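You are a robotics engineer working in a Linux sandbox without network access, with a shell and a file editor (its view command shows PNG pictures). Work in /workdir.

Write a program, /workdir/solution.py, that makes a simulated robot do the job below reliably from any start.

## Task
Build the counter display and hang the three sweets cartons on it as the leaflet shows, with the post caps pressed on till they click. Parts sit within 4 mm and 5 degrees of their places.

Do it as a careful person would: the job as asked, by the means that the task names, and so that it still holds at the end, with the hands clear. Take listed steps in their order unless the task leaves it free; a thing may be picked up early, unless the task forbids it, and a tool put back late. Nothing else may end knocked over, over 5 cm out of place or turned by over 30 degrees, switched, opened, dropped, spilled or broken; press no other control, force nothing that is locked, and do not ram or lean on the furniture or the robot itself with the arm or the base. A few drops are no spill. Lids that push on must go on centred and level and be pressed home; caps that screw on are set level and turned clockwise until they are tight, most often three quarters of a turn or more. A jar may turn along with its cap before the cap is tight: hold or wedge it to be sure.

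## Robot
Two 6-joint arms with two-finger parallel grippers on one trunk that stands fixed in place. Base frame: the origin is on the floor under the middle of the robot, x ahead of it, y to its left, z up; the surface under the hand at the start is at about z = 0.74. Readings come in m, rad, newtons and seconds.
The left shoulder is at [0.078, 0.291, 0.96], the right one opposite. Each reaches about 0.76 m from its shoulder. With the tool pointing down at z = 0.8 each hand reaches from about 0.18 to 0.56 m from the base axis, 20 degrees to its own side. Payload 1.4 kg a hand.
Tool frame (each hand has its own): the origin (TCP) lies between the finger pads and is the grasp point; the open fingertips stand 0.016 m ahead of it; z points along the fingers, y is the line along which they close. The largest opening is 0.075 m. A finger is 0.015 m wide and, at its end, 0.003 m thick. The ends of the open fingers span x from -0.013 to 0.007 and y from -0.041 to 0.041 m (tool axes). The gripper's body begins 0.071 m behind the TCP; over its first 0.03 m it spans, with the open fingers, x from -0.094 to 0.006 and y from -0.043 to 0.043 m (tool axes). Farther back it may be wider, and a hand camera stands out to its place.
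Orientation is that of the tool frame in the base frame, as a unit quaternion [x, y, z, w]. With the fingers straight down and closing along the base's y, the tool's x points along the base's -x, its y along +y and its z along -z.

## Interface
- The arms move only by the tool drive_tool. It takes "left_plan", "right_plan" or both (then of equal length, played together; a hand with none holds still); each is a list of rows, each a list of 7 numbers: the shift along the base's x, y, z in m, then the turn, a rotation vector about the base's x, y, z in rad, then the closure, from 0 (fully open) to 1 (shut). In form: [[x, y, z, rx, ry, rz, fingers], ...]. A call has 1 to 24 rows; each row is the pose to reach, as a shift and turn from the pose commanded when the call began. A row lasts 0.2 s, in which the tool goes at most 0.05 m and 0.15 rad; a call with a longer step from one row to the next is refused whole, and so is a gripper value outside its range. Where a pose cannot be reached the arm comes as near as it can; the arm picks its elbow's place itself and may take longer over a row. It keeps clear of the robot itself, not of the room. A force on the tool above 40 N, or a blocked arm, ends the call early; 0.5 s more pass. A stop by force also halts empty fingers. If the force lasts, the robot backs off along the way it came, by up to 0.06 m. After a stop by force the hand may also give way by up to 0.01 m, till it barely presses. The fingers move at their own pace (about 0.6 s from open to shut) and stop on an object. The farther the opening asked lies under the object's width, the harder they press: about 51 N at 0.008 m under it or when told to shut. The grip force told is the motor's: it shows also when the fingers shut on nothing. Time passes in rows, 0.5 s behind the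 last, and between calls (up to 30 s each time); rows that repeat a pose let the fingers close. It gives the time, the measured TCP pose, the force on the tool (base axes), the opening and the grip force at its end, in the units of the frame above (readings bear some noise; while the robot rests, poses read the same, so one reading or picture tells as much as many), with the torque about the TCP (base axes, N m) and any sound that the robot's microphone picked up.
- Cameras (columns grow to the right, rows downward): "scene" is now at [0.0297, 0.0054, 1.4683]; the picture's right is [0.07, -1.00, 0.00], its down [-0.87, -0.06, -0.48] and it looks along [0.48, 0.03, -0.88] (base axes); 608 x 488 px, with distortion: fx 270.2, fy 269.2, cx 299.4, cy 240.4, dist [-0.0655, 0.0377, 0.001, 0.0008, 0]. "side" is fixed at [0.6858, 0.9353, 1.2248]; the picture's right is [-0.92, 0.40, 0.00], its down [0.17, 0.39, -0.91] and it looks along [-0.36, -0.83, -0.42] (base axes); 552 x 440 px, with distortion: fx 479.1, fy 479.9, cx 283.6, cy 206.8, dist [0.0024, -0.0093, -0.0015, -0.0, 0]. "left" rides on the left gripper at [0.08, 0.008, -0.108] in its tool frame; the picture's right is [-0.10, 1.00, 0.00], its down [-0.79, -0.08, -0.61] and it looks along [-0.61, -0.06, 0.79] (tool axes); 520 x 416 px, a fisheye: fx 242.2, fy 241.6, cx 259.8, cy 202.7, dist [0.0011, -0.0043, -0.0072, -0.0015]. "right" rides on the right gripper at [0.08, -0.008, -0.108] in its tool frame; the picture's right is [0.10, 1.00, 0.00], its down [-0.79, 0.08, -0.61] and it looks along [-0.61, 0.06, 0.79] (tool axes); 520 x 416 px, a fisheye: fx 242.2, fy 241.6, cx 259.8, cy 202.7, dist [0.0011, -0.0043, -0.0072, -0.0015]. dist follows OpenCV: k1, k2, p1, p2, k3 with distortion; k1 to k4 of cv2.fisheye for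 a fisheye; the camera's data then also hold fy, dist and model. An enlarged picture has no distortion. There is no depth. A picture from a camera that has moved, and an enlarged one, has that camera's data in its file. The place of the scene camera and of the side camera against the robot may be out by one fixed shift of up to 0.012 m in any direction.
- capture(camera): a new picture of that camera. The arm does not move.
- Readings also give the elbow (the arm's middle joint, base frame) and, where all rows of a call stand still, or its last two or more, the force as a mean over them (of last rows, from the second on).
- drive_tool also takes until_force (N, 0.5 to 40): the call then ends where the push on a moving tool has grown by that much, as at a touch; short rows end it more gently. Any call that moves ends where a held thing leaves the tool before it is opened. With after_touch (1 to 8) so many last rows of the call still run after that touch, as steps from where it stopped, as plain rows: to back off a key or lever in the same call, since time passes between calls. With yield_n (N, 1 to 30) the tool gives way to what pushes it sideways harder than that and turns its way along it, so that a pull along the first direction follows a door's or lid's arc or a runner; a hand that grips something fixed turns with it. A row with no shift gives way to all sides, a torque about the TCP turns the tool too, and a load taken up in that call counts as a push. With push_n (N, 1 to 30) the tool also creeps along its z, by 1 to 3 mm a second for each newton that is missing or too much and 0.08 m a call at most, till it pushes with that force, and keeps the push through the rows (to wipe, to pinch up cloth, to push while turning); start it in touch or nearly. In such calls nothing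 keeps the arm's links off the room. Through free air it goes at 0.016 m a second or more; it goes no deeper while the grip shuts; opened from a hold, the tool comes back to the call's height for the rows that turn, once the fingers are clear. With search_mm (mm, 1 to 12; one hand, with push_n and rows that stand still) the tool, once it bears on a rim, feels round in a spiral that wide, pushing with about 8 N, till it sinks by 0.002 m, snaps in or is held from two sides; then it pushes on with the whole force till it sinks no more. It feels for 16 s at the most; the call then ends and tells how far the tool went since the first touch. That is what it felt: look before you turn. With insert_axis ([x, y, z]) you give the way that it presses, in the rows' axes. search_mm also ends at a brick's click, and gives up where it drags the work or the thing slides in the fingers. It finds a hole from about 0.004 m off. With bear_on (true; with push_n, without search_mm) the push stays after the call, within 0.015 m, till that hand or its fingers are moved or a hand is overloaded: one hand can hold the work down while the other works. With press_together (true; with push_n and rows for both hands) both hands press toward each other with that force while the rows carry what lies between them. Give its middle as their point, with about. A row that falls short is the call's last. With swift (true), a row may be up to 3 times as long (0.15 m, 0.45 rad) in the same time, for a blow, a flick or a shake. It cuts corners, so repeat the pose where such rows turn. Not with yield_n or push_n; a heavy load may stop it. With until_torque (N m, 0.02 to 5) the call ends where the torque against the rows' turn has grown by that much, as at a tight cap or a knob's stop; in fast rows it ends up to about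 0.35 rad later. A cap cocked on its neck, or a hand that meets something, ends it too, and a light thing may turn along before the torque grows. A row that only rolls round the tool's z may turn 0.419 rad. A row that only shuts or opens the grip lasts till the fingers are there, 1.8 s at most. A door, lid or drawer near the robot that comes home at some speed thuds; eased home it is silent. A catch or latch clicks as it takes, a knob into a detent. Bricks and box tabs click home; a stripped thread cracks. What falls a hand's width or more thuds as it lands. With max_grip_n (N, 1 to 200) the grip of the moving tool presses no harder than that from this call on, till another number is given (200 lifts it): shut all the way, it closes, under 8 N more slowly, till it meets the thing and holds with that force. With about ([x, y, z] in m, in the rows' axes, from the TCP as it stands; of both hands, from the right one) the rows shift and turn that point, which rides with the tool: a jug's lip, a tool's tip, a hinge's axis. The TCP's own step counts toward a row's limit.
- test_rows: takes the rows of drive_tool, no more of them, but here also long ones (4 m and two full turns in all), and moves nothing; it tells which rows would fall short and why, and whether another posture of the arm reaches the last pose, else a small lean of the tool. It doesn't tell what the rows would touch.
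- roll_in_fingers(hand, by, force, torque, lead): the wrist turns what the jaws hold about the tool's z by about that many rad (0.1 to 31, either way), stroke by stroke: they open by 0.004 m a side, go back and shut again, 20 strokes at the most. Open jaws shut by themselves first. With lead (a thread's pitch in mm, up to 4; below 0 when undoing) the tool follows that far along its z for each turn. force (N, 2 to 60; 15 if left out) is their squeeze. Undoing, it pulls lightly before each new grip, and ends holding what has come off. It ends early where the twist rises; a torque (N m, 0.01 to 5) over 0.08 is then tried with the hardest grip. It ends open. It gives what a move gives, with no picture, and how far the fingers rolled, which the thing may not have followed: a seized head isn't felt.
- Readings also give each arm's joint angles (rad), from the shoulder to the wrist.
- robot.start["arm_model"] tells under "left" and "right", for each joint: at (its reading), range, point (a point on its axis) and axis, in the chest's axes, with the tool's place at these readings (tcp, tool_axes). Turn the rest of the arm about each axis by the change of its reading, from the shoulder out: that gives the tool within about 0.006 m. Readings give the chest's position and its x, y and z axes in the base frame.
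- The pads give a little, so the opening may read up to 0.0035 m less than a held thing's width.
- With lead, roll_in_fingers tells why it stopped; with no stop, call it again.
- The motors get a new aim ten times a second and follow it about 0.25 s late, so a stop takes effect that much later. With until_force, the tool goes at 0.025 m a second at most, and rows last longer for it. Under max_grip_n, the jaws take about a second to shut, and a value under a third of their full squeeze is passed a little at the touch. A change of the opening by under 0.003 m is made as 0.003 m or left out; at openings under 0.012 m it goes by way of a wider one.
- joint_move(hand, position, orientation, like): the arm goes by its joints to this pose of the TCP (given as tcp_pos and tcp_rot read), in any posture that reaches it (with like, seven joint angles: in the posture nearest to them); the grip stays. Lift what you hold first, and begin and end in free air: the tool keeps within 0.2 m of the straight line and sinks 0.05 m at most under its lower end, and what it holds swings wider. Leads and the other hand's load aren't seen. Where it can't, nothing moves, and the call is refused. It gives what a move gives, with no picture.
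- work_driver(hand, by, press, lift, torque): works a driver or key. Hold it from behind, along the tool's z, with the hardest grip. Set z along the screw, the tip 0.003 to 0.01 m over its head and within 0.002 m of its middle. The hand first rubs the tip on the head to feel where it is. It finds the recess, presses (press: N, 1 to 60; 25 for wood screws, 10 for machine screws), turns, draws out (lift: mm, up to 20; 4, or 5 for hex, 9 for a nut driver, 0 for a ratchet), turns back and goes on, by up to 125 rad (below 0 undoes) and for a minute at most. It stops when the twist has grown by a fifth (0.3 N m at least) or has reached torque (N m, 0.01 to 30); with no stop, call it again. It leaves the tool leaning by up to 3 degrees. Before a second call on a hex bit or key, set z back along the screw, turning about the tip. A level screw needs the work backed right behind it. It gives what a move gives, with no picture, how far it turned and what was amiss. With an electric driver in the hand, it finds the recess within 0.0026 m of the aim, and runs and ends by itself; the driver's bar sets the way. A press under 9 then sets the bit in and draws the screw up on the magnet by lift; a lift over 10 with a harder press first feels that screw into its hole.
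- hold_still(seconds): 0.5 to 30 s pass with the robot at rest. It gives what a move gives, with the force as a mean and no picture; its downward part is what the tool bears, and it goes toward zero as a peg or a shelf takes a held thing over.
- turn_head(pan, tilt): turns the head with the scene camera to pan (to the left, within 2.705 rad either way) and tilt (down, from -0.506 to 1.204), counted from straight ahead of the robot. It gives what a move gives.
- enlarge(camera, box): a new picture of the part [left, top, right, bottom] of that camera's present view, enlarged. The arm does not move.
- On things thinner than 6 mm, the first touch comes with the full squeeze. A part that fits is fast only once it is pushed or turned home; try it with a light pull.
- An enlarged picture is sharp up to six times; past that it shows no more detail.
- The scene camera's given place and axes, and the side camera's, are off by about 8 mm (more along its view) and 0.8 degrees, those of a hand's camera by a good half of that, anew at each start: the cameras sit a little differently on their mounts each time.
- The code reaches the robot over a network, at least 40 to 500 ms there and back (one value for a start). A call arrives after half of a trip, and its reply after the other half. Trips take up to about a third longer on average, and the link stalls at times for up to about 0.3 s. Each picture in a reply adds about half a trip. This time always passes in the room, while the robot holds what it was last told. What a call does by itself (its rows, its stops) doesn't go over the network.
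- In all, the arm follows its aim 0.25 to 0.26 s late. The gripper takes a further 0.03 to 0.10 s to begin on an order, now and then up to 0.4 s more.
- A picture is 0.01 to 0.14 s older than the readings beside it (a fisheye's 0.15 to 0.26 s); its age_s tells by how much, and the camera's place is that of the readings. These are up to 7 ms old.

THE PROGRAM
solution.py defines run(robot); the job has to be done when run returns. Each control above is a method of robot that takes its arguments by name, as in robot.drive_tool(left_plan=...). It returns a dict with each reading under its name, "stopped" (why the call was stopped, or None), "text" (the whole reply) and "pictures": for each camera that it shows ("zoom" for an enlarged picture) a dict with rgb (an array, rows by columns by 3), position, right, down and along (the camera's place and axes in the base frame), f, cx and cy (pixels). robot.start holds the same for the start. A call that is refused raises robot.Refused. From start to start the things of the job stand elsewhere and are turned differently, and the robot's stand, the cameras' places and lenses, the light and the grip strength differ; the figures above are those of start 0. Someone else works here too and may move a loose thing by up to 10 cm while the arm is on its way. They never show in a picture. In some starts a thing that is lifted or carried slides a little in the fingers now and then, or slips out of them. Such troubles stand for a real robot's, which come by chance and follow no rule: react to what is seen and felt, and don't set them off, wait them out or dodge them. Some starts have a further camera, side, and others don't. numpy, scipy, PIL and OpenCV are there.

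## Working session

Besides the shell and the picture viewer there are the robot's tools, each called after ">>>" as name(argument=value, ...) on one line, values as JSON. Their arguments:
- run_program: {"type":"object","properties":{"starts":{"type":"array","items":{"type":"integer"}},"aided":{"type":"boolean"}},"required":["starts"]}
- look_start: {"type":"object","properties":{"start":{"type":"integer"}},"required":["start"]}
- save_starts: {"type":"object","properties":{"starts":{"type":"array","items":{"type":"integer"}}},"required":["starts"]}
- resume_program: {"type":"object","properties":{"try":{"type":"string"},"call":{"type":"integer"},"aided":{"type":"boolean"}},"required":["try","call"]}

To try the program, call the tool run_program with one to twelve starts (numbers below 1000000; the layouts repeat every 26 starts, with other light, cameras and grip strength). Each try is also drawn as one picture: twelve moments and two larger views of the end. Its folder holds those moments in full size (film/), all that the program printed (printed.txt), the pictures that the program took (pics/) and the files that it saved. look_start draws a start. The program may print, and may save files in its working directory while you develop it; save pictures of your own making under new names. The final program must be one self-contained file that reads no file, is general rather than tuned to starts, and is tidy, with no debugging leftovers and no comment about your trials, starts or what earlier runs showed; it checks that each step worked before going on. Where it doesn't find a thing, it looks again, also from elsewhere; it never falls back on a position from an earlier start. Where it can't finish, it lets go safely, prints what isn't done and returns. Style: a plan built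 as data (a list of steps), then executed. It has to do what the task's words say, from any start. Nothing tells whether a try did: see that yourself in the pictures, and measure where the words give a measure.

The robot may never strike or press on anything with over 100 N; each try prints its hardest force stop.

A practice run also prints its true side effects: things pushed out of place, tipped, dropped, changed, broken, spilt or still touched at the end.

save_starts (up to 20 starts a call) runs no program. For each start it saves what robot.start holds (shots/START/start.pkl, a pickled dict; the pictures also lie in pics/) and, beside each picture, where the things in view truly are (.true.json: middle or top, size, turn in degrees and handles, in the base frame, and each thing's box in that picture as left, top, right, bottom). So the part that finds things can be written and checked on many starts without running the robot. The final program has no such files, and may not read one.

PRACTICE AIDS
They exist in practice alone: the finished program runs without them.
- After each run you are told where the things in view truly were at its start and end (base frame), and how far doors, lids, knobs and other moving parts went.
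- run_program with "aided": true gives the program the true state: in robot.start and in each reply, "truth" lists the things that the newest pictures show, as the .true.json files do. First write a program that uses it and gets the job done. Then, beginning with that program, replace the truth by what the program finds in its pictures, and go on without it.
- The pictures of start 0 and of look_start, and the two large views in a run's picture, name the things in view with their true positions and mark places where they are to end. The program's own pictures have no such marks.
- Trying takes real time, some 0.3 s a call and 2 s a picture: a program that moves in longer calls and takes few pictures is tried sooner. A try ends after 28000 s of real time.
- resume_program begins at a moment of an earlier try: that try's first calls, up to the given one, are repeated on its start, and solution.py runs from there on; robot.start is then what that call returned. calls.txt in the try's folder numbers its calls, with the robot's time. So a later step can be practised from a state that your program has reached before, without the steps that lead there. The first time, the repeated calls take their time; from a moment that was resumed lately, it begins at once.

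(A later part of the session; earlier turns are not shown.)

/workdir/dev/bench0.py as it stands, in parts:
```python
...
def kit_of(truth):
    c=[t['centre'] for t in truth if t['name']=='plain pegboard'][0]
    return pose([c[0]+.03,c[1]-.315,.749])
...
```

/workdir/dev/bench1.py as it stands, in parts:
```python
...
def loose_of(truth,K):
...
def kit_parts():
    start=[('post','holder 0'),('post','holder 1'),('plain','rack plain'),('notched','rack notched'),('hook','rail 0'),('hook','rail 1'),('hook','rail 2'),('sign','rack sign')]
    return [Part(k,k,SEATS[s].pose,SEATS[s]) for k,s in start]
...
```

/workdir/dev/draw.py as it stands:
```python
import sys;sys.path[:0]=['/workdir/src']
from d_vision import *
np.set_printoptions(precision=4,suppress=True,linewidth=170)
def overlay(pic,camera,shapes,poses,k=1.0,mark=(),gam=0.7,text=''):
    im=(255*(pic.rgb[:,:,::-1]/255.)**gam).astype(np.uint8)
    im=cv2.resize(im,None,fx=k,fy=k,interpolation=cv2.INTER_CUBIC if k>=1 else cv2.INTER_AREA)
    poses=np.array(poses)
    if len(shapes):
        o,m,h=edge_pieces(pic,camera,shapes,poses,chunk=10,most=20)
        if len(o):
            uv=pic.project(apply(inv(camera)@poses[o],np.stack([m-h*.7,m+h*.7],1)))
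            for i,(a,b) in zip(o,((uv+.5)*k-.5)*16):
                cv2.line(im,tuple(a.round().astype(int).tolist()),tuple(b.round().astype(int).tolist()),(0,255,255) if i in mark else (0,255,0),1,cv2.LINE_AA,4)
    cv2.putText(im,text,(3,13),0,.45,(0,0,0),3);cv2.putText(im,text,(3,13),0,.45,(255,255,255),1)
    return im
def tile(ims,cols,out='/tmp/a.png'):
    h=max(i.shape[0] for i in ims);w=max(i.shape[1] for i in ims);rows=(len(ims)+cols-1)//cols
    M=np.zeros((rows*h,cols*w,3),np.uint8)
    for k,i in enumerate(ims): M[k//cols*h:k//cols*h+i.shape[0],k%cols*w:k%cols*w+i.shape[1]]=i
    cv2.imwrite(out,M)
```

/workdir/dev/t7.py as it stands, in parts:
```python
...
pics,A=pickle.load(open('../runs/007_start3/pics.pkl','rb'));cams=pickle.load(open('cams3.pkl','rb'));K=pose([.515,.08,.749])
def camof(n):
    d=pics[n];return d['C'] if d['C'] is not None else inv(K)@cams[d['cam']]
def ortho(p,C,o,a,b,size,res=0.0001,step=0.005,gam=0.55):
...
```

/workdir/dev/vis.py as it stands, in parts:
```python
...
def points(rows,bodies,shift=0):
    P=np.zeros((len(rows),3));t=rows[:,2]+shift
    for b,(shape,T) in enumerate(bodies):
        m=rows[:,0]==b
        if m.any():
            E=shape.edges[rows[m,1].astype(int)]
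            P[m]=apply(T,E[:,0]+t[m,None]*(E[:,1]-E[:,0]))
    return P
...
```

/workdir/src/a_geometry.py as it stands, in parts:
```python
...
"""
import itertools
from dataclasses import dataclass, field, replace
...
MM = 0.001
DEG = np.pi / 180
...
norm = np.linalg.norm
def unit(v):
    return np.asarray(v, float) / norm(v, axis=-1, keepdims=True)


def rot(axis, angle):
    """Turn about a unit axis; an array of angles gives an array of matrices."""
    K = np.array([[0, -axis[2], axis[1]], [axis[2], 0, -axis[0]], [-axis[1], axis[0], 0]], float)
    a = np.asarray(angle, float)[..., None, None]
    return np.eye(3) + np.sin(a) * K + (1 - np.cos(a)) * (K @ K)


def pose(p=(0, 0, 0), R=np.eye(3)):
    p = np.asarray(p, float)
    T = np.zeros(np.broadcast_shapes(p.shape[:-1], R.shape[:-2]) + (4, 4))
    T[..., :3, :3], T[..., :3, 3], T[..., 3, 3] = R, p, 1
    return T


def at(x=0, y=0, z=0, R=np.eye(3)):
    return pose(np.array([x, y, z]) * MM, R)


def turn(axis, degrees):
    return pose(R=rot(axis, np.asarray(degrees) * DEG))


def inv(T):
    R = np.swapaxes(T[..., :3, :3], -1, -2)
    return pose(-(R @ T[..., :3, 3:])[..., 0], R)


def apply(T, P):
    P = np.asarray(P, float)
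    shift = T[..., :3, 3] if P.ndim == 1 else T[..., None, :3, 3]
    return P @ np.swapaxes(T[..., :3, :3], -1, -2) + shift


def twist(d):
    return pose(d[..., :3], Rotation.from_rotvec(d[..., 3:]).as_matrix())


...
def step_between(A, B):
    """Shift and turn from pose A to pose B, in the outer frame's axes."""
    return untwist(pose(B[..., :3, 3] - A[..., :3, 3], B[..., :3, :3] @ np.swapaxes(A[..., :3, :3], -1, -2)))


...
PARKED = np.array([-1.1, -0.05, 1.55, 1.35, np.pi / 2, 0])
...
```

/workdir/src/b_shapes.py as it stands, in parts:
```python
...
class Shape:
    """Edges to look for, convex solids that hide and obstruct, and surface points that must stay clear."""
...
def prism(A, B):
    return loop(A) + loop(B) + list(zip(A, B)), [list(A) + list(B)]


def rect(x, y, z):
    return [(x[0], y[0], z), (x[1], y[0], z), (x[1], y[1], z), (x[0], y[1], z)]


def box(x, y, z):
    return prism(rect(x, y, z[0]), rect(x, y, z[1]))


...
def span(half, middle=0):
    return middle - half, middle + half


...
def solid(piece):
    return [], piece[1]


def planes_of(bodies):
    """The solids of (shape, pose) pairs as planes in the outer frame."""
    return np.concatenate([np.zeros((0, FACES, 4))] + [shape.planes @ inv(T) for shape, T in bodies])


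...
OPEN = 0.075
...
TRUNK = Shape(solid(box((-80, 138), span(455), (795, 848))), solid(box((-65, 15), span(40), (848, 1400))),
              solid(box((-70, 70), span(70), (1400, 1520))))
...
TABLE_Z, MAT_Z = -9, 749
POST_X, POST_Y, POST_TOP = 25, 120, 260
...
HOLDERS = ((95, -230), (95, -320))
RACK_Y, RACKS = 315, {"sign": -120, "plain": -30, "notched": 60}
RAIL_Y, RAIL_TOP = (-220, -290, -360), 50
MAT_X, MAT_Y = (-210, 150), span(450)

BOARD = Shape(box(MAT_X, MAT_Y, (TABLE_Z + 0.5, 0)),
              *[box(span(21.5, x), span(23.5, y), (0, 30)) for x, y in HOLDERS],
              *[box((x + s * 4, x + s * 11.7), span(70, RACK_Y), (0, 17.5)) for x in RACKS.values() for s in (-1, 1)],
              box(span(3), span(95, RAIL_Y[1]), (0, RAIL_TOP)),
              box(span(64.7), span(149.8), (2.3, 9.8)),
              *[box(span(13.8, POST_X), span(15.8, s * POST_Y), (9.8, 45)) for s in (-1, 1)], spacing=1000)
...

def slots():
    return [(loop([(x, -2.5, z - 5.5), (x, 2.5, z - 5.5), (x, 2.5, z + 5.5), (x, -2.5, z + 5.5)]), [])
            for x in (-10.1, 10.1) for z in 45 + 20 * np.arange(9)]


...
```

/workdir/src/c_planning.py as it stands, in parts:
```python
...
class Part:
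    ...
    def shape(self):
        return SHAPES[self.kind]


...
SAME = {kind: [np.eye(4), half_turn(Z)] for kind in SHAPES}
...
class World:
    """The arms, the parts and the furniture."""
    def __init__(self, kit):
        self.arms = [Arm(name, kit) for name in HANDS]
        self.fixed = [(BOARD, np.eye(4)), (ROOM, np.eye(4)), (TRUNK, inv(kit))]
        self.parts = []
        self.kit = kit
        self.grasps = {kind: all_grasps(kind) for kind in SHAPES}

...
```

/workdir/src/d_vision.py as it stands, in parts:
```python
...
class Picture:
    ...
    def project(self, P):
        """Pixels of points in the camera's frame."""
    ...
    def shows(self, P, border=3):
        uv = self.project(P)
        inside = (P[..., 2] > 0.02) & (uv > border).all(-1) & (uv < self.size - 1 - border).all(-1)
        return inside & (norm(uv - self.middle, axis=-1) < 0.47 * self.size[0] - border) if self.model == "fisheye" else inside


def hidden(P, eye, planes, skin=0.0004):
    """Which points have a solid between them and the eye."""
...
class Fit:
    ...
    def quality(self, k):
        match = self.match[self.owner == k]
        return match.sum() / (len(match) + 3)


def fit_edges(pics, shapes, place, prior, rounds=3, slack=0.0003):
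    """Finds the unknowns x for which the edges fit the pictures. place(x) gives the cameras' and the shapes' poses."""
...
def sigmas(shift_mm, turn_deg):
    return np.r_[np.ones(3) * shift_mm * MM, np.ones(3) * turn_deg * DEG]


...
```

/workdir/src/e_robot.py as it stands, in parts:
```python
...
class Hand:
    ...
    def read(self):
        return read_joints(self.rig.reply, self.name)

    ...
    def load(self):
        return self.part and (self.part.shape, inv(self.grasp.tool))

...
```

View /tmp/a.png

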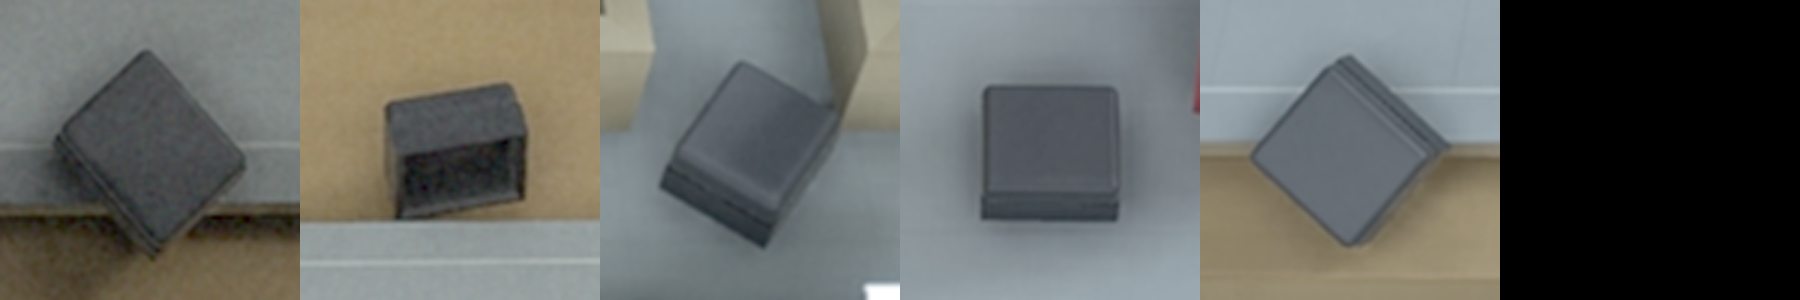

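```bash
cd /workdir; python - <<'E'
p='src/b_shapes.py';s=open(p).read()
a=s.index('BOARD = Shape(');b=s.index('def slots')
s=s[:a]+'''TABLE_X, TABLE_Y = (-255, 470), (-570, 560)
MAT = Shape(box(MAT_X, MAT_Y, (TABLE_Z + 0.5, 0)), spacing=1000)
STANDS = Shape(*[box(span(21.5, x), span(23.5, y), (0, 30)) for x, y in HOLDERS],
               *[box((x + s * 4, x + s * 11.7), span(70, RACK_Y), (0, 17.5)) for x in RACKS.values() for s in (-1, 1)],
               box(span(3), span(95, RAIL_Y[1]), (0, RAIL_TOP)), spacing=1000)
FOOT = Shape(box(span(64.7), span(149.8), (2.3, 9.8)),
             *[box(span(13.8, POST_X), span(15.8, s * POST_Y), (9.8, 45)) for s in (-1, 1)], spacing=1000)
TABLE = Shape(solid(box((-250, 600), (-600, 1500), (-60, TABLE_Z))), spacing=2000)
ROOM = Shape(solid(prism(rect((165, 420), (40, 520), TABLE_Z), rect((260, 420), (40, 520), 270))),
             solid(box((170, 500), (480, 1200), (TABLE_Z, 150))), solid(box((-40, 170), (540, 1200), (TABLE_Z, 10))),
             solid(box((480, 600), span(1500), (-100, 1500))), spacing=2000)


'''+s[b:]
open(p,'w').write(s)
p='src/c_planning.py';s=open(p).read()
s=s.replace("self.fixed = [(BOARD, np.eye(4)), (ROOM, np.eye(4)), (TRUNK, inv(kit))]","self.fixed = [(shape, np.eye(4)) for shape in (TABLE, MAT, STANDS, FOOT, ROOM)] + [(TRUNK, inv(kit))]")
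open(p,'w').write(s)
E
git mv 2>/dev/null; mv src/e_robot.py src/f_robot.py; sed -i 's/from d_vision import/from e_finding import/' src/f_robot.py
cat > src/e_finding.py <<'E'
from d_vision import *  # DEV


# ---------------------------------------------------------------- finding loose things

def ramp(value, none, full):
    return np.clip((value - none) / (full - none), 0, 1)


# How much a pixel has a colour, from its log ratios red/green and blue/green and its log brightness, all against the mat's.
COLOURS = {
    "red": lambda r, b, light: ramp(r, 0.65, 0.85) * ramp(b, -0.75, -0.55),
    "pink": lambda r, b, light: ramp(r, 0.22, 0.34) * ramp(r, 1.1, 0.85) * ramp(b, -0.08, 0.02),
    "yellow": lambda r, b, light: ramp(-b, 0.45, 0.6) * ramp(-b / r.clip(0.1), 2.05, 2.45),
    "blue": lambda r, b, light: ramp(b - r, 0.12, 0.22) * ramp(light, -1.1, -0.9),
    "black": lambda r, b, light: ramp(light, -0.3, -0.7) * ramp(np.abs(r), 0.25, 0.15) * ramp(b, -0.3, -0.15),
    "white": lambda r, b, light: ramp(light, 0.05, 0.2) * ramp(np.hypot(r, b), 0.2, 0.1),
}


def find_foot(pic):
    """The kit's rough pose, from the one dark rectangle of the foot's size that has lighter mat all round."""
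    x, y = np.meshgrid(np.arange(150, 850, 5), np.arange(-550, 550, 5), indexing="ij")
    uv = pic.project(apply(inv(pic.told), np.stack([x, y, np.full_like(x, MAT_Z + 5)], -1) * MM)).astype(np.float32)
    light = np.log(cv2.remap(pic.smooth, uv, None, cv2.INTER_LINEAR, borderMode=cv2.BORDER_REPLICATE)[..., 1])
    found = []
    for yaw in range(-20, 21, 4):
        u, v = rot(Z, -yaw * DEG)[:2, :2] @ np.mgrid[-150:151:5, -210:211:5].reshape(2, -1)
        beyond = np.maximum(np.abs(u) - 65, np.abs(v) - 150).reshape(61, 85)
        inner, outer = (-20 < beyond) & (beyond < 0), (0 < beyond) & (beyond < 20)
        contrast = cv2.filter2D(light, -1, outer / outer.sum() - inner / inner.sum())
        found.append((contrast.max(), x.flat[contrast.argmax()], y.flat[contrast.argmax()], yaw))
    _, x, y, yaw = max(found)
    return at(x, y, MAT_Z) @ turn(Z, yaw)


class View:
    """A picture with its camera's true pose, the arms' bodies at that time, and its colours against the mat's."""

    def __init__(self, pic, camera, arms, mat):
        self.pic, self.camera, self.eye, self.arms = pic, camera, camera[:3, 3], arms
        level = np.log(cv2.GaussianBlur(pic.rgb.astype(np.float32), (0, 0), 0.9) * 100 / mat + 3) - np.log(103)
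        self.colours = level[..., 0] - level[..., 1], level[..., 2] - level[..., 1], level[..., 1]

    def mask(self, colour):
        return COLOURS[colour](*self.colours).astype(np.float32)

    def ground(self, uv, z):
        rays = self.pic.rays(uv) @ self.camera[:3, :3].T
        return self.eye + rays * (z - self.eye[2]) / np.minimum(rays[:, 2:], -0.05)

    def covered(self, P, bodies):
        return hidden(P, self.eye, planes_of(bodies), -1.5 * MM) | hidden(P, self.eye, planes_of(self.arms), -8 * MM)

    def spots(self, part, bodies):
        """Middles of the patches of the part's colour that no known body explains and that are about its size."""
        mask = self.mask(part.colour)[::2, ::2] > 0.6
        uv = np.argwhere(mask)[:, ::-1] * 2
        if not len(uv):
            return []
        P = self.ground(uv, 0.003)
        keep = (P[:, :2] > np.array([TABLE_X[0], TABLE_Y[0] - 60]) * MM).all(1) & (P[:, :2] < np.array([TABLE_X[1], TABLE_Y[1]]) * MM).all(1)
        keep &= self.pic.shows(apply(inv(self.camera), P))
        keep[keep] = ~self.covered(P[keep], bodies)
        mask[mask] = keep
        _, _, stats, middles = cv2.connectedComponentsWithStats(cv2.morphologyEx(mask.astype(np.uint8), cv2.MORPH_OPEN, np.ones((2, 2))))
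        if len(middles) < 2:
            return []
        size = np.sort(np.ptp(part.shape.corners, axis=0))
        P = self.ground(2 * middles[1:], size[0] / 2)
        share = stats[1:, 4] * (2 * norm(P - self.eye, axis=1) / self.pic.focal[0]) ** 2 / (size[1] * size[2])
        return [(min(s, 1 / s), p) for s, p in zip(share, P) if 0.12 < s < 5]

    def patch(self, part, middle, radius, bodies, n=56):
        """A small straight view of a place: the projection into it, and how each pixel speaks for the part being there."""
        along = unit(middle - self.eye)
        right = unit(np.cross(self.camera[:3, 1], along))
        frame, distance = pose(self.eye, np.array([right, np.cross(along, right), along]).T), norm(middle - self.eye)
        focal = n / 2 * distance / radius
        v, u = (np.mgrid[:n, :n].reshape(2, -1) - (n - 1) / 2) / focal
        P = apply(frame, np.c_[u, v, np.ones(n * n)] * distance)
        seen = apply(inv(self.camera), P)
        uv = self.pic.project(seen).astype(np.float32).reshape(n, n, 2)
        vote = 2 * cv2.remap(self.mask(part.colour), uv, None, cv2.INTER_LINEAR).ravel() - 1
        floor = self.ground(uv, 0.003)
        front = np.where(P[:, 2:] > floor[:, 2:], P, floor)
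        valid = self.pic.shows(seen) & ~self.covered(front, bodies) & ~((vote > -0.4) & self.covered(floor, bodies))
        return np.array([[focal, 0, (n - 1) / 2], [0, focal, (n - 1) / 2], [0, 0, 1]]) @ inv(frame)[:3], (vote * valid).reshape(n, n)


def mat_colour(pic, camera, bodies):
    P = np.stack(np.meshgrid(np.linspace(*MAT_X, 14)[1:-1], np.linspace(*MAT_Y, 30)[1:-1], 1), -1).reshape(-1, 3) * MM
    P = P[pic.shows(apply(inv(camera), P)) & ~hidden(P, camera[:3, 3], planes_of(bodies))]
    u, v = pic.project(apply(inv(camera), P)).round().astype(int).T
    return np.median(pic.rgb[v, u], axis=0) if len(P) >= 15 else None


def stable_turns(shape):
    """The turns that lay a shape on each face that it can rest on."""
    hull, turns, done = ConvexHull(shape.corners), [], []
    middle = shape.points.reshape(-1, 3).mean(0)
    for plane in hull.equations:
        foot = middle - (plane @ np.append(middle, 1)) * plane[:3]
        if (hull.equations @ np.append(foot, 1)).max() < 1e-6 and all(plane[:3] @ d < 0.999 for d in done):
            done.append(plane[:3])
            turns.append(Rotation.align_vectors([-Z], [plane[:3]])[0].as_matrix())
    return np.array(turns)


def dropped(shape, xy, R):
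    """Poses with the shape's middle over xy, lowered until it touches the table, the mat or what is fixed on it."""
    T = pose(np.c_[xy, np.zeros(len(xy))], R) @ pose(-shape.centre)
    P = apply(T, np.vstack([shape.corners, shape.points[:, ::3].reshape(-1, 3)]))
    floor = np.full(P.shape[:2], TABLE_Z * MM)
    for hull in MAT.hulls + STANDS.hulls + FOOT.hulls:
        low, high = hull.min(0), hull.max(0)
        if (xy.min(0) - shape.radius < high[:2]).all() and (xy.max(0) + shape.radius > low[:2]).all():
            floor = np.maximum(floor, np.where(((P[..., :2] > low[:2]) & (P[..., :2] < high[:2])).all(-1), high[2], -1))
    T[:, 2, 3] += (floor - P[..., 2]).max(1)
    return T


def outline_votes(shape, T, patches):
    """For each pose, how much of the colour in the patches its outline takes in, less what it covers wrongly."""
    total = np.zeros(len(T))
    for projection, vote in patches:
        canvas, M = np.zeros(vote.shape, np.uint8), projection @ T
        hulls = [np.swapaxes(M[..., :3] @ hull.T + M[..., 3:], 1, 2) for hull in shape.hulls]
        hulls = [np.ascontiguousarray(16 * h[..., :2] / h[..., 2:], np.int32) for h in hulls]
        for i in range(len(T)):
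            canvas[:] = 0
            for hull in hulls:
                cv2.fillConvexPoly(canvas, cv2.convexHull(hull[i]), 1, cv2.LINE_8, 4)
            total[i] += (vote * canvas).sum()
    return total / (1 + sum(vote.clip(0).sum() for _, vote in patches))


def outline_poses(shape, middle, patches):
    """The resting poses whose outlines fit best, a few for each face, with their votes."""
    rng, found = np.random.default_rng(4), []
    for face in stable_turns(shape):
        x = np.r_[middle[:2], 0, 0, 0] + rng.normal(size=(120, 5)) * [0.3 * shape.radius, 0.3 * shape.radius, 10, 0, 0]
        for k, spread in enumerate((1, 0.7, 0.45, 0.3, 0.2, 0)):
            T = dropped(shape, x[:, :2], Rotation.from_rotvec(x[:, 3:] @ np.eye(2, 3)).as_matrix() @ rot(Z, x[:, 2]) @ face)
            votes = outline_votes(shape, T, patches) - 0.12 * norm(x[:, 3:], axis=1)
            order = np.argsort(-votes)
            if k == 2 and found and votes.max() < max(v for v, _ in found) - 0.25:
                break
            best = order[np.unique((x[order, 2] % (2 * np.pi) // (np.pi / 4)).astype(int), return_index=True)[1]]
            best = best[np.argsort(-votes[best])][:(8, 6, 4, 4, 4, 4)[k]]
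            result = list(zip(votes[best], T[best]))
            noise = rng.normal(size=(60, 5)) * [0.15 * shape.radius, 0.15 * shape.radius, 0.3, 0.3, 0.3] * spread
            noise[::2, 3:] = 0
            x = np.vstack([x[best], np.resize(x[best], (60, 5)) + noise])
        found += result
    return sorted(found, key=lambda f: -f[0])


def same_pose(part, A, B, shift, angle):
    """Whether two poses put the part, or the part turned so that it looks the same, in one place."""
    centre = pose(part.shape.centre)
    steps = np.array([step_between(A @ same @ centre, B @ centre) for same in SAME[part.kind]])
    return ((norm(steps[:, :3], axis=1) < shift) & (norm(steps[:, 3:], axis=1) < angle)).any()


def fit_part(part, T, views, bodies, doubt):
    """Fits the part's edges, starting from pose T. Gives the pose and the fit."""
    bodies = bodies + views[-1].arms
    shapes, poses = [part.shape] + [replace_edges(shape) for shape, _ in bodies], [place for _, place in bodies]
    centre = pose(part.shape.centre)

    def place(x):
        return [v.camera for v in views], np.array([T @ centre @ twist(x) @ inv(centre)] + poses)

    fit = fit_edges([v.pic for v in views], shapes, place, np.diag(doubt**2), slack=0.0005)
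    return place(fit.x)[1][0], fit


def replace_edges(shape):
    bare = copy.copy(shape)
    bare.edges, bare.radii = shape.edges[:0], shape.radii[:0]
    return bare


def identify(part, middle, views, bodies):
    """The part's pose at a spot, and how well the pictures agree with it."""
    radius = 1.7 * part.shape.radius
    patches = [(v, v.patch(part, middle, radius, bodies)) for v in views if v.pic.shows(apply(inv(v.camera), middle[None]))[0]]
    patches.sort(key=lambda p: -p[1][1].clip(0).sum() * np.sqrt(p[0].pic.focal[0] / norm(p[0].eye - middle)))
    patches = [p for k, p in enumerate(patches) if all(norm(p[0].eye - q[0].eye) > 0.03 for q in patches[:k])][:3]
    if not patches:
        return 0, None
    options = []
    for vote, T in outline_poses(part.shape, middle, [p for _, p in patches]):
        if vote > 0.35 and len(options) < 8 and (not options or vote > options[0][0] - 0.12) and not any(
                same_pose(part, T, other, 0.01, 0.4) for _, other in options):
            options.append((vote, T))
    found = [(0, None)]
    for vote, T in options:
        T, fit = fit_part(part, T, [v for v, _ in patches], bodies, sigmas(2, 6))
        vote = outline_votes(part.shape, T[None], [p for _, p in patches])[0]
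        found.append((vote * fit.quality(0), T))
        DEBUG.append((vote, fit.quality(0), fit.match.sum(), len(fit.match), T, [v for v, _ in patches]))  # DEV
    return max(found, key=lambda f: f[0])


DEBUG = []  # DEV


def search(part, views, bodies):
    """The likeliest pose of a part that may lie anywhere in the views; None if it does not show."""
    spots = sorted((s for v in views for s in v.spots(part, bodies)), key=lambda s: -s[0])
    spots = [p for k, (_, p) in enumerate(spots) if all(norm(p - q) > 0.6 * part.shape.radius for _, q in spots[:k])]
    best = (0.15, None)
    for middle in spots[:8]:
        best = max(best, identify(part, middle, views, bodies), key=lambda f: f[0])
        if best[0] > 0.3:
            break
    return best[1]
E
sed -i 's/^import itertools$/import copy\nimport itertools/' src/a_geometry.py
cat > dev/f3.py <<'E'
from draw import *
from bench1 import *
from e_finding import *
import pickle
ims=[]
for s in map(int,sys.argv[1:]):
    L=pickle.load(open(f'../runs/008_start{s}/log.pkl','rb'));tr=L[3][2]['truth'];K=kit_of(tr);head=pickle.load(open(f'/tmp/head{s}.pkl','rb'))
    w=World(K);w.parts=kit_parts();arms=[b for a in w.arms for b in a.bodies(PARKED,OPEN)]
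    whole=Picture(L[3][2]['pictures']['scene']);mat=mat_colour(whole,head,w.bodies()[2:]+arms)
    views=[View(Picture(L[i][2]['pictures']['zoom']),head,arms,mat) for i in range(4,12)]
    truth=loose_of(tr,K)
    for kind,colour in (('carton','red'),('carton','yellow'),('carton','pink'),('cap','black'),('cap','black')):
        p=Part(kind,kind,None,None,colour);t=time.time();DEBUG.clear()
        T=search(p,views,w.bodies()[2:])
        if T is None: print(s,colour,'NOT FOUND %.1fs'%(time.time()-t),[('%.2f'%d[0],'%.2f'%d[1]) for d in DEBUG]);continue
        p.pose=T;c=apply(T,p.shape.centre)
        q=min([q for q in truth if q.kind==kind],key=lambda q:norm(apply(q.pose,q.shape.centre)-c))
        print(s,colour,(1000*(c-apply(q.pose,q.shape.centre))).round(1),'tilt %.0f/%.0f'%(np.arccos(T[2,2])/DEG,np.arccos(q.pose[2,2])/DEG),'yaw %.0f'%((np.arctan2(T[1,1],T[0,1])-np.arctan2(q.pose[1,1],q.pose[0,1]))/DEG%180),'%.1fs'%(time.time()-t),' '.join('%.2f*%.2f(%.0f/%d t%.0f)'%(*d[:4],np.arccos(d[4][2,2])/DEG) for d in DEBUG))
        v=[d for d in DEBUG if d[4] is T][0][5][0];u=v.pic.project(apply(inv(head),c))
        k=1.3 if kind=='carton' else 3
        ims.append(cv2.getRectSubPix(overlay(v.pic,head,[p.shape],[T],k),(260,260),tuple(map(float,u*k))))
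        w.parts.append(p)
tile(ims,7)
E
cd dev; python f3.py 26 27 28 29 30 31 32 33 34
```

```text
26 red [-1.2  0.6  4. ] tilt 0/0 yaw 0 0.2s 0.76*0.65(59/88 t0)
26 yellow [-1.5  1.9  5.3] tilt 0/0 yaw 180 0.2s 0.64*0.58(56/93 t0)
26 pink [-0.2  0.2  0.4] tilt 0/0 yaw 180 0.2s 0.84*0.59(55/90 t0) 0.78*0.26(15/56 t91) 0.72*0.32(19/56 t172)
26 black [ 0.2 -0.  -0.1] tilt 7/0 yaw 1 1.0s 0.61*0.57(14/22 t101) 0.93*0.72(18/22 t7) 0.81*0.46(13/25 t78) 0.92*0.62(20/30 t173) 0.68*0.34(8/21 t84) 0.89*0.30(6/18 t91) 0.90*0.52(18/31 t120)
26 black [ 0.2  0.1 -0.2] tilt 6/0 yaw 1 2.5s 0.60*0.36(16/41 t121) 0.59*0.35(11/29 t121) 0.55*0.16(4/21 t111) 0.53*0.14(3/20 t109) 0.51*0.14(3/22 t91) 0.49*0.08(2/20 t114) 0.49*0.19(5/22 t100) 0.51*0.15(4/23 t89) 0.51*0.17(4/20 t85) 0.53*0.07(2/19 t76) 0.45*0.29(9/27 t117) 0.43*0.24(9/33 t117) 0.50*0.20(6/25 t70) 0.42*0.20(5/21 t118) 0.48*0.07(2/20 t105) 0.39*0.15(2/13 t108) 0.39*0.13(2/12 t107) 0.38*0.13(2/11 t109) 0.38*0.13(2/12 t106) 0.38*0.23(4/15 t93) 0.37*0.22(4/15 t2) 0.38*0.18(3/15 t107) 0.37*0.12(2/12 t175) 0.49*0.29(9/27 t93) 0.50*0.25(6/22 t88) 0.47*0.25(7/24 t95) 0.48*0.27(7/21 t93) 0.49*0.55(17/28 t6) 0.48*0.48(17/33 t176) 0.47*0.20(7/33 t107) 0.46*0.20(6/27 t125) 0.28*0.23(4/14 t116) 0.39*0.19(5/21 t178) 0.35*0.11(2/15 t98) 0.29*0.14(4/23 t108) 0.15*0.35(8/19 t14) 0.35*0.14(4/25 t109) 0.31*0.11(2/18 t89) 0.35*0.35(7/18 t3)
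27 red [ 0.2  0.2 -0.1] tilt 0/0 yaw 180 0.2s 0.86*0.64(60/90 t0) 0.73*0.46(25/52 t96) 0.66*0.66(33/48 t158)
27 yellow [-0.3  0.2  1.1] tilt 0/0 yaw 179 0.2s 0.81*0.61(55/87 t0) 0.79*0.51(22/39 t174) 0.75*0.43(23/52 t134)
27 pink [-0.  -0.4  0. ] tilt 90/90 yaw 180 0.3s 0.86*0.56(43/74 t90) 0.65*0.21(12/57 t93) 0.66*0.25(19/72 t89)
27 black [ 0.6 -0.  -0.7] tilt 5/0 yaw 180 1.1s 0.01*0.25(4/12 t6) 0.68*0.23(6/23 t120) 0.38*0.34(13/37 t57) 0.54*0.21(5/21 t121) 0.93*0.71(24/31 t5) 0.84*0.43(12/25 t106) 0.94*0.65(25/36 t177) 0.82*0.37(11/27 t127) 0.89*0.33(10/26 t111) 0.91*0.36(10/26 t111) 0.93*0.45(13/25 t69) 0.93*0.46(14/28 t26)
27 black [1.5 0.8 0.5] tilt 10/0 yaw 89 1.2s 0.01*0.25(4/12 t6) 0.68*0.23(6/23 t120) 0.38*0.34(13/37 t57) 0.54*0.21(5/21 t121) 0.89*0.51(14/25 t10) 0.90*0.35(12/33 t177) 0.86*0.52(14/23 t9) 0.90*0.50(16/30 t177) 0.86*0.37(13/33 t111) 0.84*0.37(12/30 t110) 0.84*0.37(11/26 t82) 0.87*0.35(12/30 t109)
28 red [-1.1 -0.2  2.4] tilt 0/0 yaw 0 0.3s 0.75*0.61(54/85 t0) 0.68*0.35(18/49 t156) 0.58*0.20(18/89 t3) 0.74*0.30(18/56 t173)
28 yellow [-7.6  2.7  7.5] tilt 90/90 yaw 0 0.3s 0.94*0.65(29/42 t90) 0.92*0.37(22/57 t5) 0.89*0.39(23/56 t88) 0.94*0.66(28/39 t90) 0.75*0.43(27/60 t177)
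28 pink [ 0.3 -0.1 -0.3] tilt 0/0 yaw 180 0.2s 0.87*0.55(47/82 t0)
28 black [-0.2  0.1  0.7] tilt 7/0 yaw 0 0.7s 0.96*0.64(20/28 t176) 0.94*0.52(18/31 t114) 0.96*0.72(19/23 t7) 0.96*0.55(13/20 t73) 0.91*0.39(8/18 t85) 0.90*0.34(8/21 t96) 0.91*0.32(9/24 t131) 0.91*0.32(8/21 t153)
28 black [-0.2 -0.1  0.2] tilt 8/0 yaw 2 0.8s 0.91*0.59(20/31 t173) 0.92*0.67(21/28 t8) 0.89*0.45(14/29 t112) 0.92*0.65(17/23 t12) 0.92*0.45(12/23 t75) 0.88*0.25(7/24 t96) 0.77*0.36(11/28 t174) 0.83*0.26(7/25 t107)
29 red [-0.7  0.8  1.5] tilt 0/0 yaw 180 0.2s 0.82*0.57(58/98 t0) 0.66*0.41(17/39 t152)
29 yellow [-0.  -0.   0.1] tilt 0/0 yaw 179 0.3s 0.81*0.68(63/89 t0) 0.83*0.39(23/56 t111) 0.73*0.36(21/56 t148) 0.69*0.22(18/78 t25) 0.75*0.32(22/64 t177)
29 pink [ 0.3  0.2 -0.2] tilt 0/0 yaw 180 0.2s 0.87*0.54(46/82 t0) 0.86*0.44(25/54 t173)
29 black [-0.4  0.3  0.9] tilt 8/0 yaw 177 0.6s 0.88*0.62(14/19 t8) 0.88*0.48(13/25 t175) 0.65*0.38(8/17 t102) 0.83*0.25(7/25 t98) 0.84*0.44(9/18 t9) 0.83*0.33(9/24 t172) 0.68*0.35(6/15 t106) 0.89*0.33(7/19 t89)
29 black [ 0.1  0.4 -0.2] tilt 8/0 yaw 177 1.2s 0.50*0.24(9/35 t120) 0.48*0.26(9/33 t120) 0.40*0.24(8/29 t59) 0.34*0.19(4/20 t6) 0.35*0.12(2/16 t2) 0.49*0.30(11/35 t120) 0.47*0.27(9/29 t120) 0.86*0.59(15/23 t8) 0.86*0.53(18/31 t174) 0.78*0.34(11/31 t178) 0.79*0.22(7/30 t112) 0.83*0.34(11/31 t105) 0.70*0.46(12/24 t8) 0.81*0.25(7/23 t75)
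30 red [-3.4 -1.5  3.2] tilt 8/0 yaw 173 0.5s 0.77*0.34(24/67 t98) 0.67*0.53(48/89 t8) 0.70*0.22(20/89 t79) 0.66*0.11(10/82 t80) 0.79*0.30(18/55 t93) 0.70*0.20(11/52 t170) 0.57*0.19(14/72 t175) 0.49*0.27(25/90 t89)
30 yellow [-0.4  0.1  0.8] tilt 0/0 yaw 0 0.3s 0.88*0.61(54/85 t0) 0.68*0.29(17/57 t168)
30 pink [ 0.5 -0.8 -0.8] tilt 0/0 yaw 180 0.3s 0.81*0.51(42/80 t0) 0.82*0.38(23/58 t93) 0.85*0.51(42/80 t0)
30 black [-0.8  0.1  3. ] tilt 7/0 yaw 0 1.1s 0.57*0.27(11/37 t120) 0.51*0.28(10/32 t120) 0.94*0.63(21/31 t175) 0.95*0.65(18/25 t7) 0.96*0.38(11/27 t116) 0.94*0.48(14/27 t120) 0.90*0.31(8/24 t110) 0.92*0.44(13/27 t123) 0.94*0.55(13/21 t61) 0.88*0.25(6/19 t66)
30 black [0.4 0.  0. ] tilt 6/0 yaw 179 1.0s 0.57*0.27(11/37 t120) 0.51*0.28(10/32 t120) 0.89*0.58(17/27 t6) 0.88*0.55(18/30 t177) 0.90*0.38(12/28 t116) 0.88*0.33(11/30 t125) 0.80*0.26(7/24 t111) 0.89*0.37(10/23 t68) 0.82*0.22(4/17 t76) 0.79*0.28(9/30 t120)
31 red [-0.1  0.   0.2] tilt 0/0 yaw 180 0.2s 0.78*0.60(55/88 t0) 0.72*0.36(23/62 t90)
31 yellow [-0.6  0.9  2.6] tilt 0/0 yaw 180 0.3s 0.73*0.56(52/89 t0) 0.70*0.25(13/50 t91) 0.65*0.21(14/63 t96) 0.69*0.33(20/57 t168)
31 pink [-2.2  1.4  3.6] tilt 1/0 yaw 180 0.3s 0.84*0.62(57/89 t1) 0.76*0.22(13/55 t109) 0.86*0.32(22/65 t101)
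31 black [-0.7 -0.6  2.2] tilt 7/0 yaw 1 1.3s 0.59*0.30(5/13 t115) 0.49*0.22(4/14 t179) 0.45*0.32(7/20 t86) 0.18*0.19(4/17 t116) 0.48*0.21(5/20 t90) 0.39*0.28(8/27 t97) 0.52*0.19(3/13 t114) 0.42*0.19(3/14 t83) 0.43*0.45(15/29 t121) 0.45*0.34(11/29 t120) 0.91*0.45(15/30 t114) 0.93*0.70(22/28 t7) 0.91*0.63(22/32 t174) 0.94*0.53(12/20 t72) 0.73*0.30(8/23 t93) 0.88*0.44(12/25 t118) 0.82*0.24(6/20 t93) 0.77*0.22(7/27 t85)
31 black [ 0.3  0.3 -0.9] tilt 2/0 yaw 179 1.2s 0.59*0.30(5/13 t115) 0.49*0.22(4/14 t179) 0.45*0.32(7/20 t86) 0.18*0.19(4/17 t116) 0.48*0.21(5/20 t90) 0.39*0.28(8/27 t97) 0.52*0.19(3/13 t114) 0.42*0.19(3/14 t83) 0.43*0.45(15/29 t121) 0.45*0.34(11/29 t120) 0.57*0.38(13/32 t171) 0.59*0.59(19/30 t2) 0.53*0.24(8/30 t116) 0.55*0.18(5/26 t114) 0.51*0.25(9/31 t3) 0.55*0.25(6/22 t105) 0.45*0.06(2/23 t87) 0.57*0.29(8/25 t126)
32 red [-0.6  0.2  1.6] tilt 0/0 yaw 180 0.3s 0.72*0.59(55/90 t0) 0.69*0.27(16/58 t101) 0.46*0.33(23/65 t91) 0.62*0.44(24/51 t168)
32 yellow [-1.2  0.3  3.5] tilt 0/0 yaw 0 0.2s 0.72*0.60(56/89 t0)
32 pink [ 0.1 -0.2 -0.1] tilt 0/0 yaw 180 0.3s 0.88*0.58(56/94 t0) 0.82*0.19(14/68 t179) 0.90*0.19(12/62 t115)
32 black [-1.2 -0.8  3.3] tilt 104/90 yaw 178 0.6s 0.75*0.51(11/18 t108) 0.71*0.42(10/21 t85) 0.76*0.59(14/20 t104) 0.69*0.46(12/24 t83)
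32 black [-0.3  0.5  1.6] tilt 5/0 yaw 1 1.0s 0.28*0.41(5/8 t108) 0.35*0.16(3/13 t3) 0.74*0.59(22/34 t5) 0.73*0.53(22/38 t168) 0.59*0.30(10/31 t5) 0.68*0.36(11/28 t113) 0.72*0.28(9/30 t122) 0.62*0.32(12/34 t175) 0.73*0.42(11/24 t62) 0.75*0.21(6/27 t136)
33 red [-0.6  0.3  2.3] tilt 0/0 yaw 0 0.2s 0.69*0.60(60/98 t0)
33 yellow [-0.3  0.2  0.8] tilt 0/0 yaw 179 0.2s 0.83*0.57(49/83 t0)
33 pink [-0.1  0.1  0.6] tilt 0/0 yaw 0 0.2s 0.89*0.61(52/83 t0)
33 black [-0.  -0.3  0.5] tilt 7/0 yaw 2 0.8s 0.91*0.39(9/19 t108) 0.90*0.59(11/16 t7) 0.91*0.52(11/18 t173) 0.91*0.11(2/15 t84) 0.85*0.17(3/16 t110) 0.89*0.09(2/19 t111) 0.91*0.08(2/18 t96) 0.86*0.07(1/15 t108)
33 black [-1.2 -1.2  2.3] tilt 88/90 yaw 3 1.0s 0.59*0.26(5/17 t107) 0.61*0.20(5/21 t109) 0.58*0.15(4/20 t106) 0.59*0.16(3/19 t109) 0.46*0.32(8/22 t98) 0.60*0.32(8/21 t88) 0.55*0.09(2/21 t177) 0.56*0.08(2/23 t114) 0.29*0.25(3/9 t93)
34 red [-2.5  0.8  5. ] tilt 0/0 yaw 180 0.3s 0.80*0.53(47/85 t0) 0.78*0.46(25/50 t88) 0.65*0.33(26/74 t86) 0.63*0.63(31/46 t155)
34 yellow [-0.6  0.1  1.5] tilt 0/0 yaw 180 0.2s 0.74*0.55(49/86 t0)
34 pink [ 0.1 -0.1  0.3] tilt 0/0 yaw 180 0.3s 0.84*0.52(27/49 t91) 0.85*0.62(58/90 t0) 0.80*0.32(19/56 t97)
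34 black [-3.3 -1.   9.8] tilt 107/27 yaw 9 0.9s 0.30*0.22(6/24 t10) 0.45*0.15(3/17 t4) 0.42*0.14(4/23 t110) 0.39*0.16(4/24 t174) 0.40*0.16(4/21 t176) 0.35*0.16(4/20 t79) 0.40*0.11(3/23 t124) 0.90*0.40(9/20 t87) 0.90*0.45(14/29 t107) 0.89*0.40(13/30 t110) 0.78*0.39(16/37 t172) 0.92*0.33(8/22 t110) 0.84*0.40(16/38 t174) 0.84*0.28(8/27 t13) 0.82*0.49(13/23 t15)
34 black [-0.8  0.   2.4] tilt 6/0 yaw 0 0.9s 0.30*0.22(6/24 t10) 0.45*0.15(3/17 t4) 0.42*0.14(4/23 t110) 0.39*0.16(4/24 t174) 0.40*0.16(4/21 t176) 0.35*0.16(4/20 t79) 0.40*0.11(3/23 t124) 0.83*0.63(24/35 t175) 0.83*0.67(18/24 t6) 0.82*0.53(18/31 t116) 0.82*0.35(8/21 t71) 0.84*0.27(7/22 t75) 0.86*0.33(10/27 t153) 0.74*0.36(11/27 t108) 0.84*0.26(8/27 t138)
```

View /tmp/a.png

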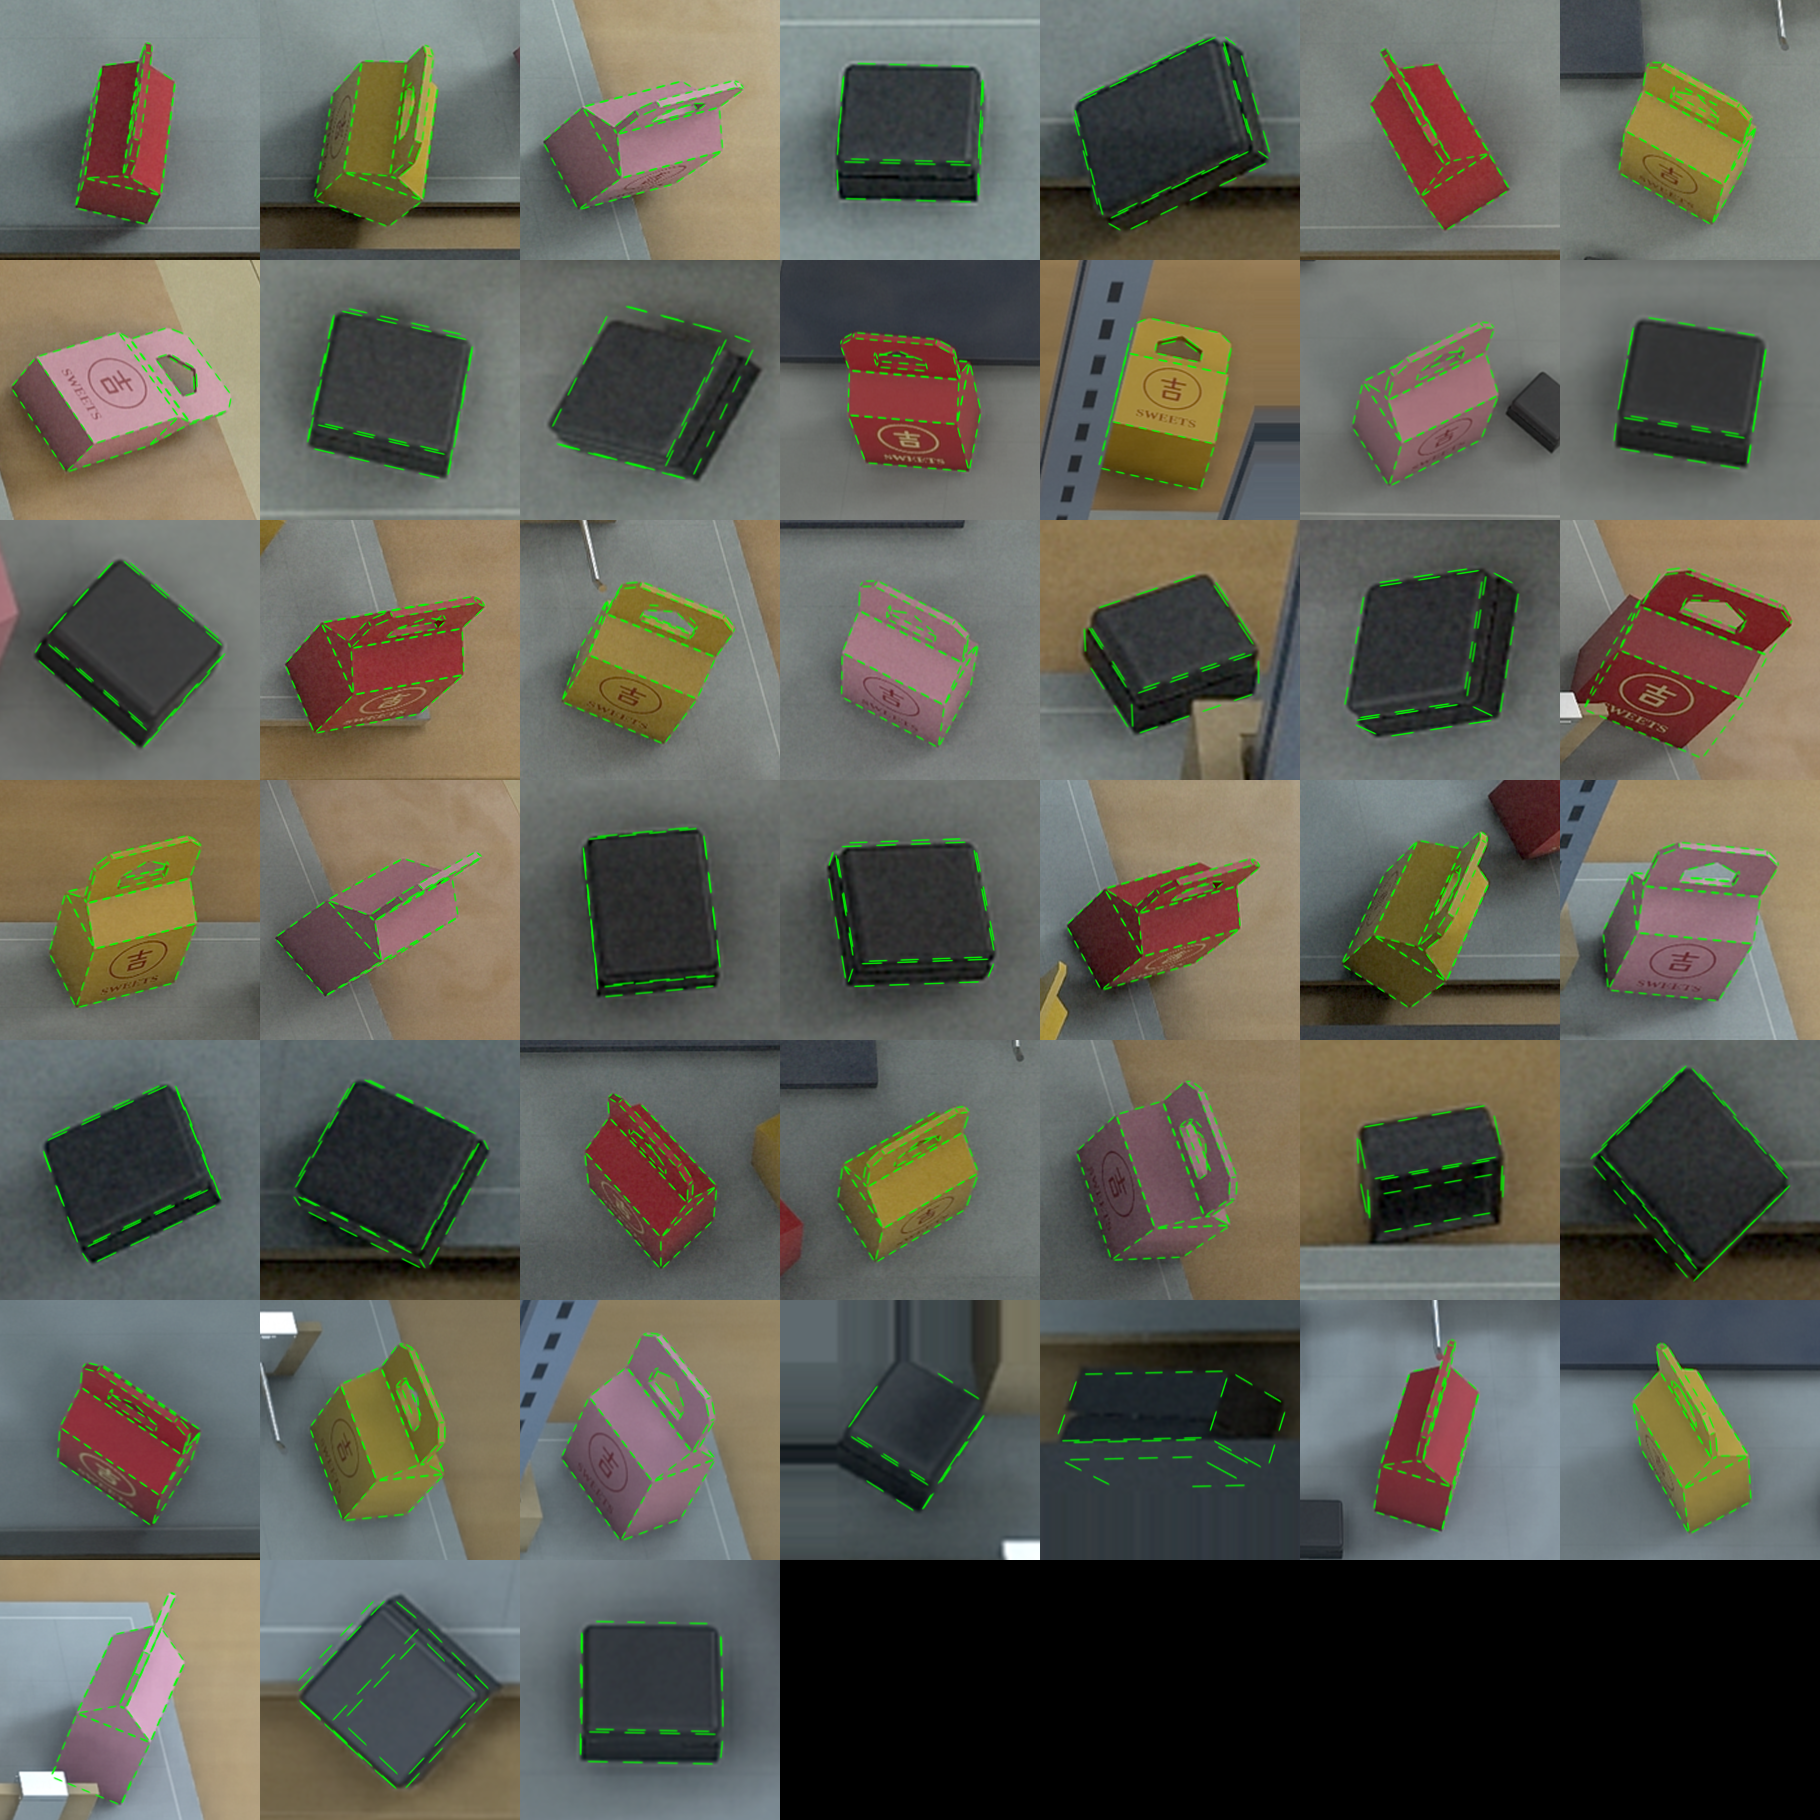

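```bash
cd /workdir/dev; cat > t10.py <<'E'
from t7 import *
cap=pose([.348-.515,.436-.08,0],rot(Z,np.radians(10-90)))
for n in ('capA','capB'): print((inv(cap)@camof(n))[:3,3])
ims=[]
for n in ('capA','capB'):
    C=inv(cap)@camof(n);s=np.sign(C[1,3])
    ims+=[ortho(pics[n]['p'],C,(-.02,s*.0145,.02),X,-Z,(.04,.025),.00007,.0025,.4),ortho(pics[n]['p'],C,(-.02,-.02,.015),X,Y,(.04,.04),.00007,.0025,.4)]
tile(ims,2,'/tmp/a.png')
E
python t10.py
```

```text
[-0.03 -0.1   0.2 ]
[-0.01 -0.08  0.13]
```

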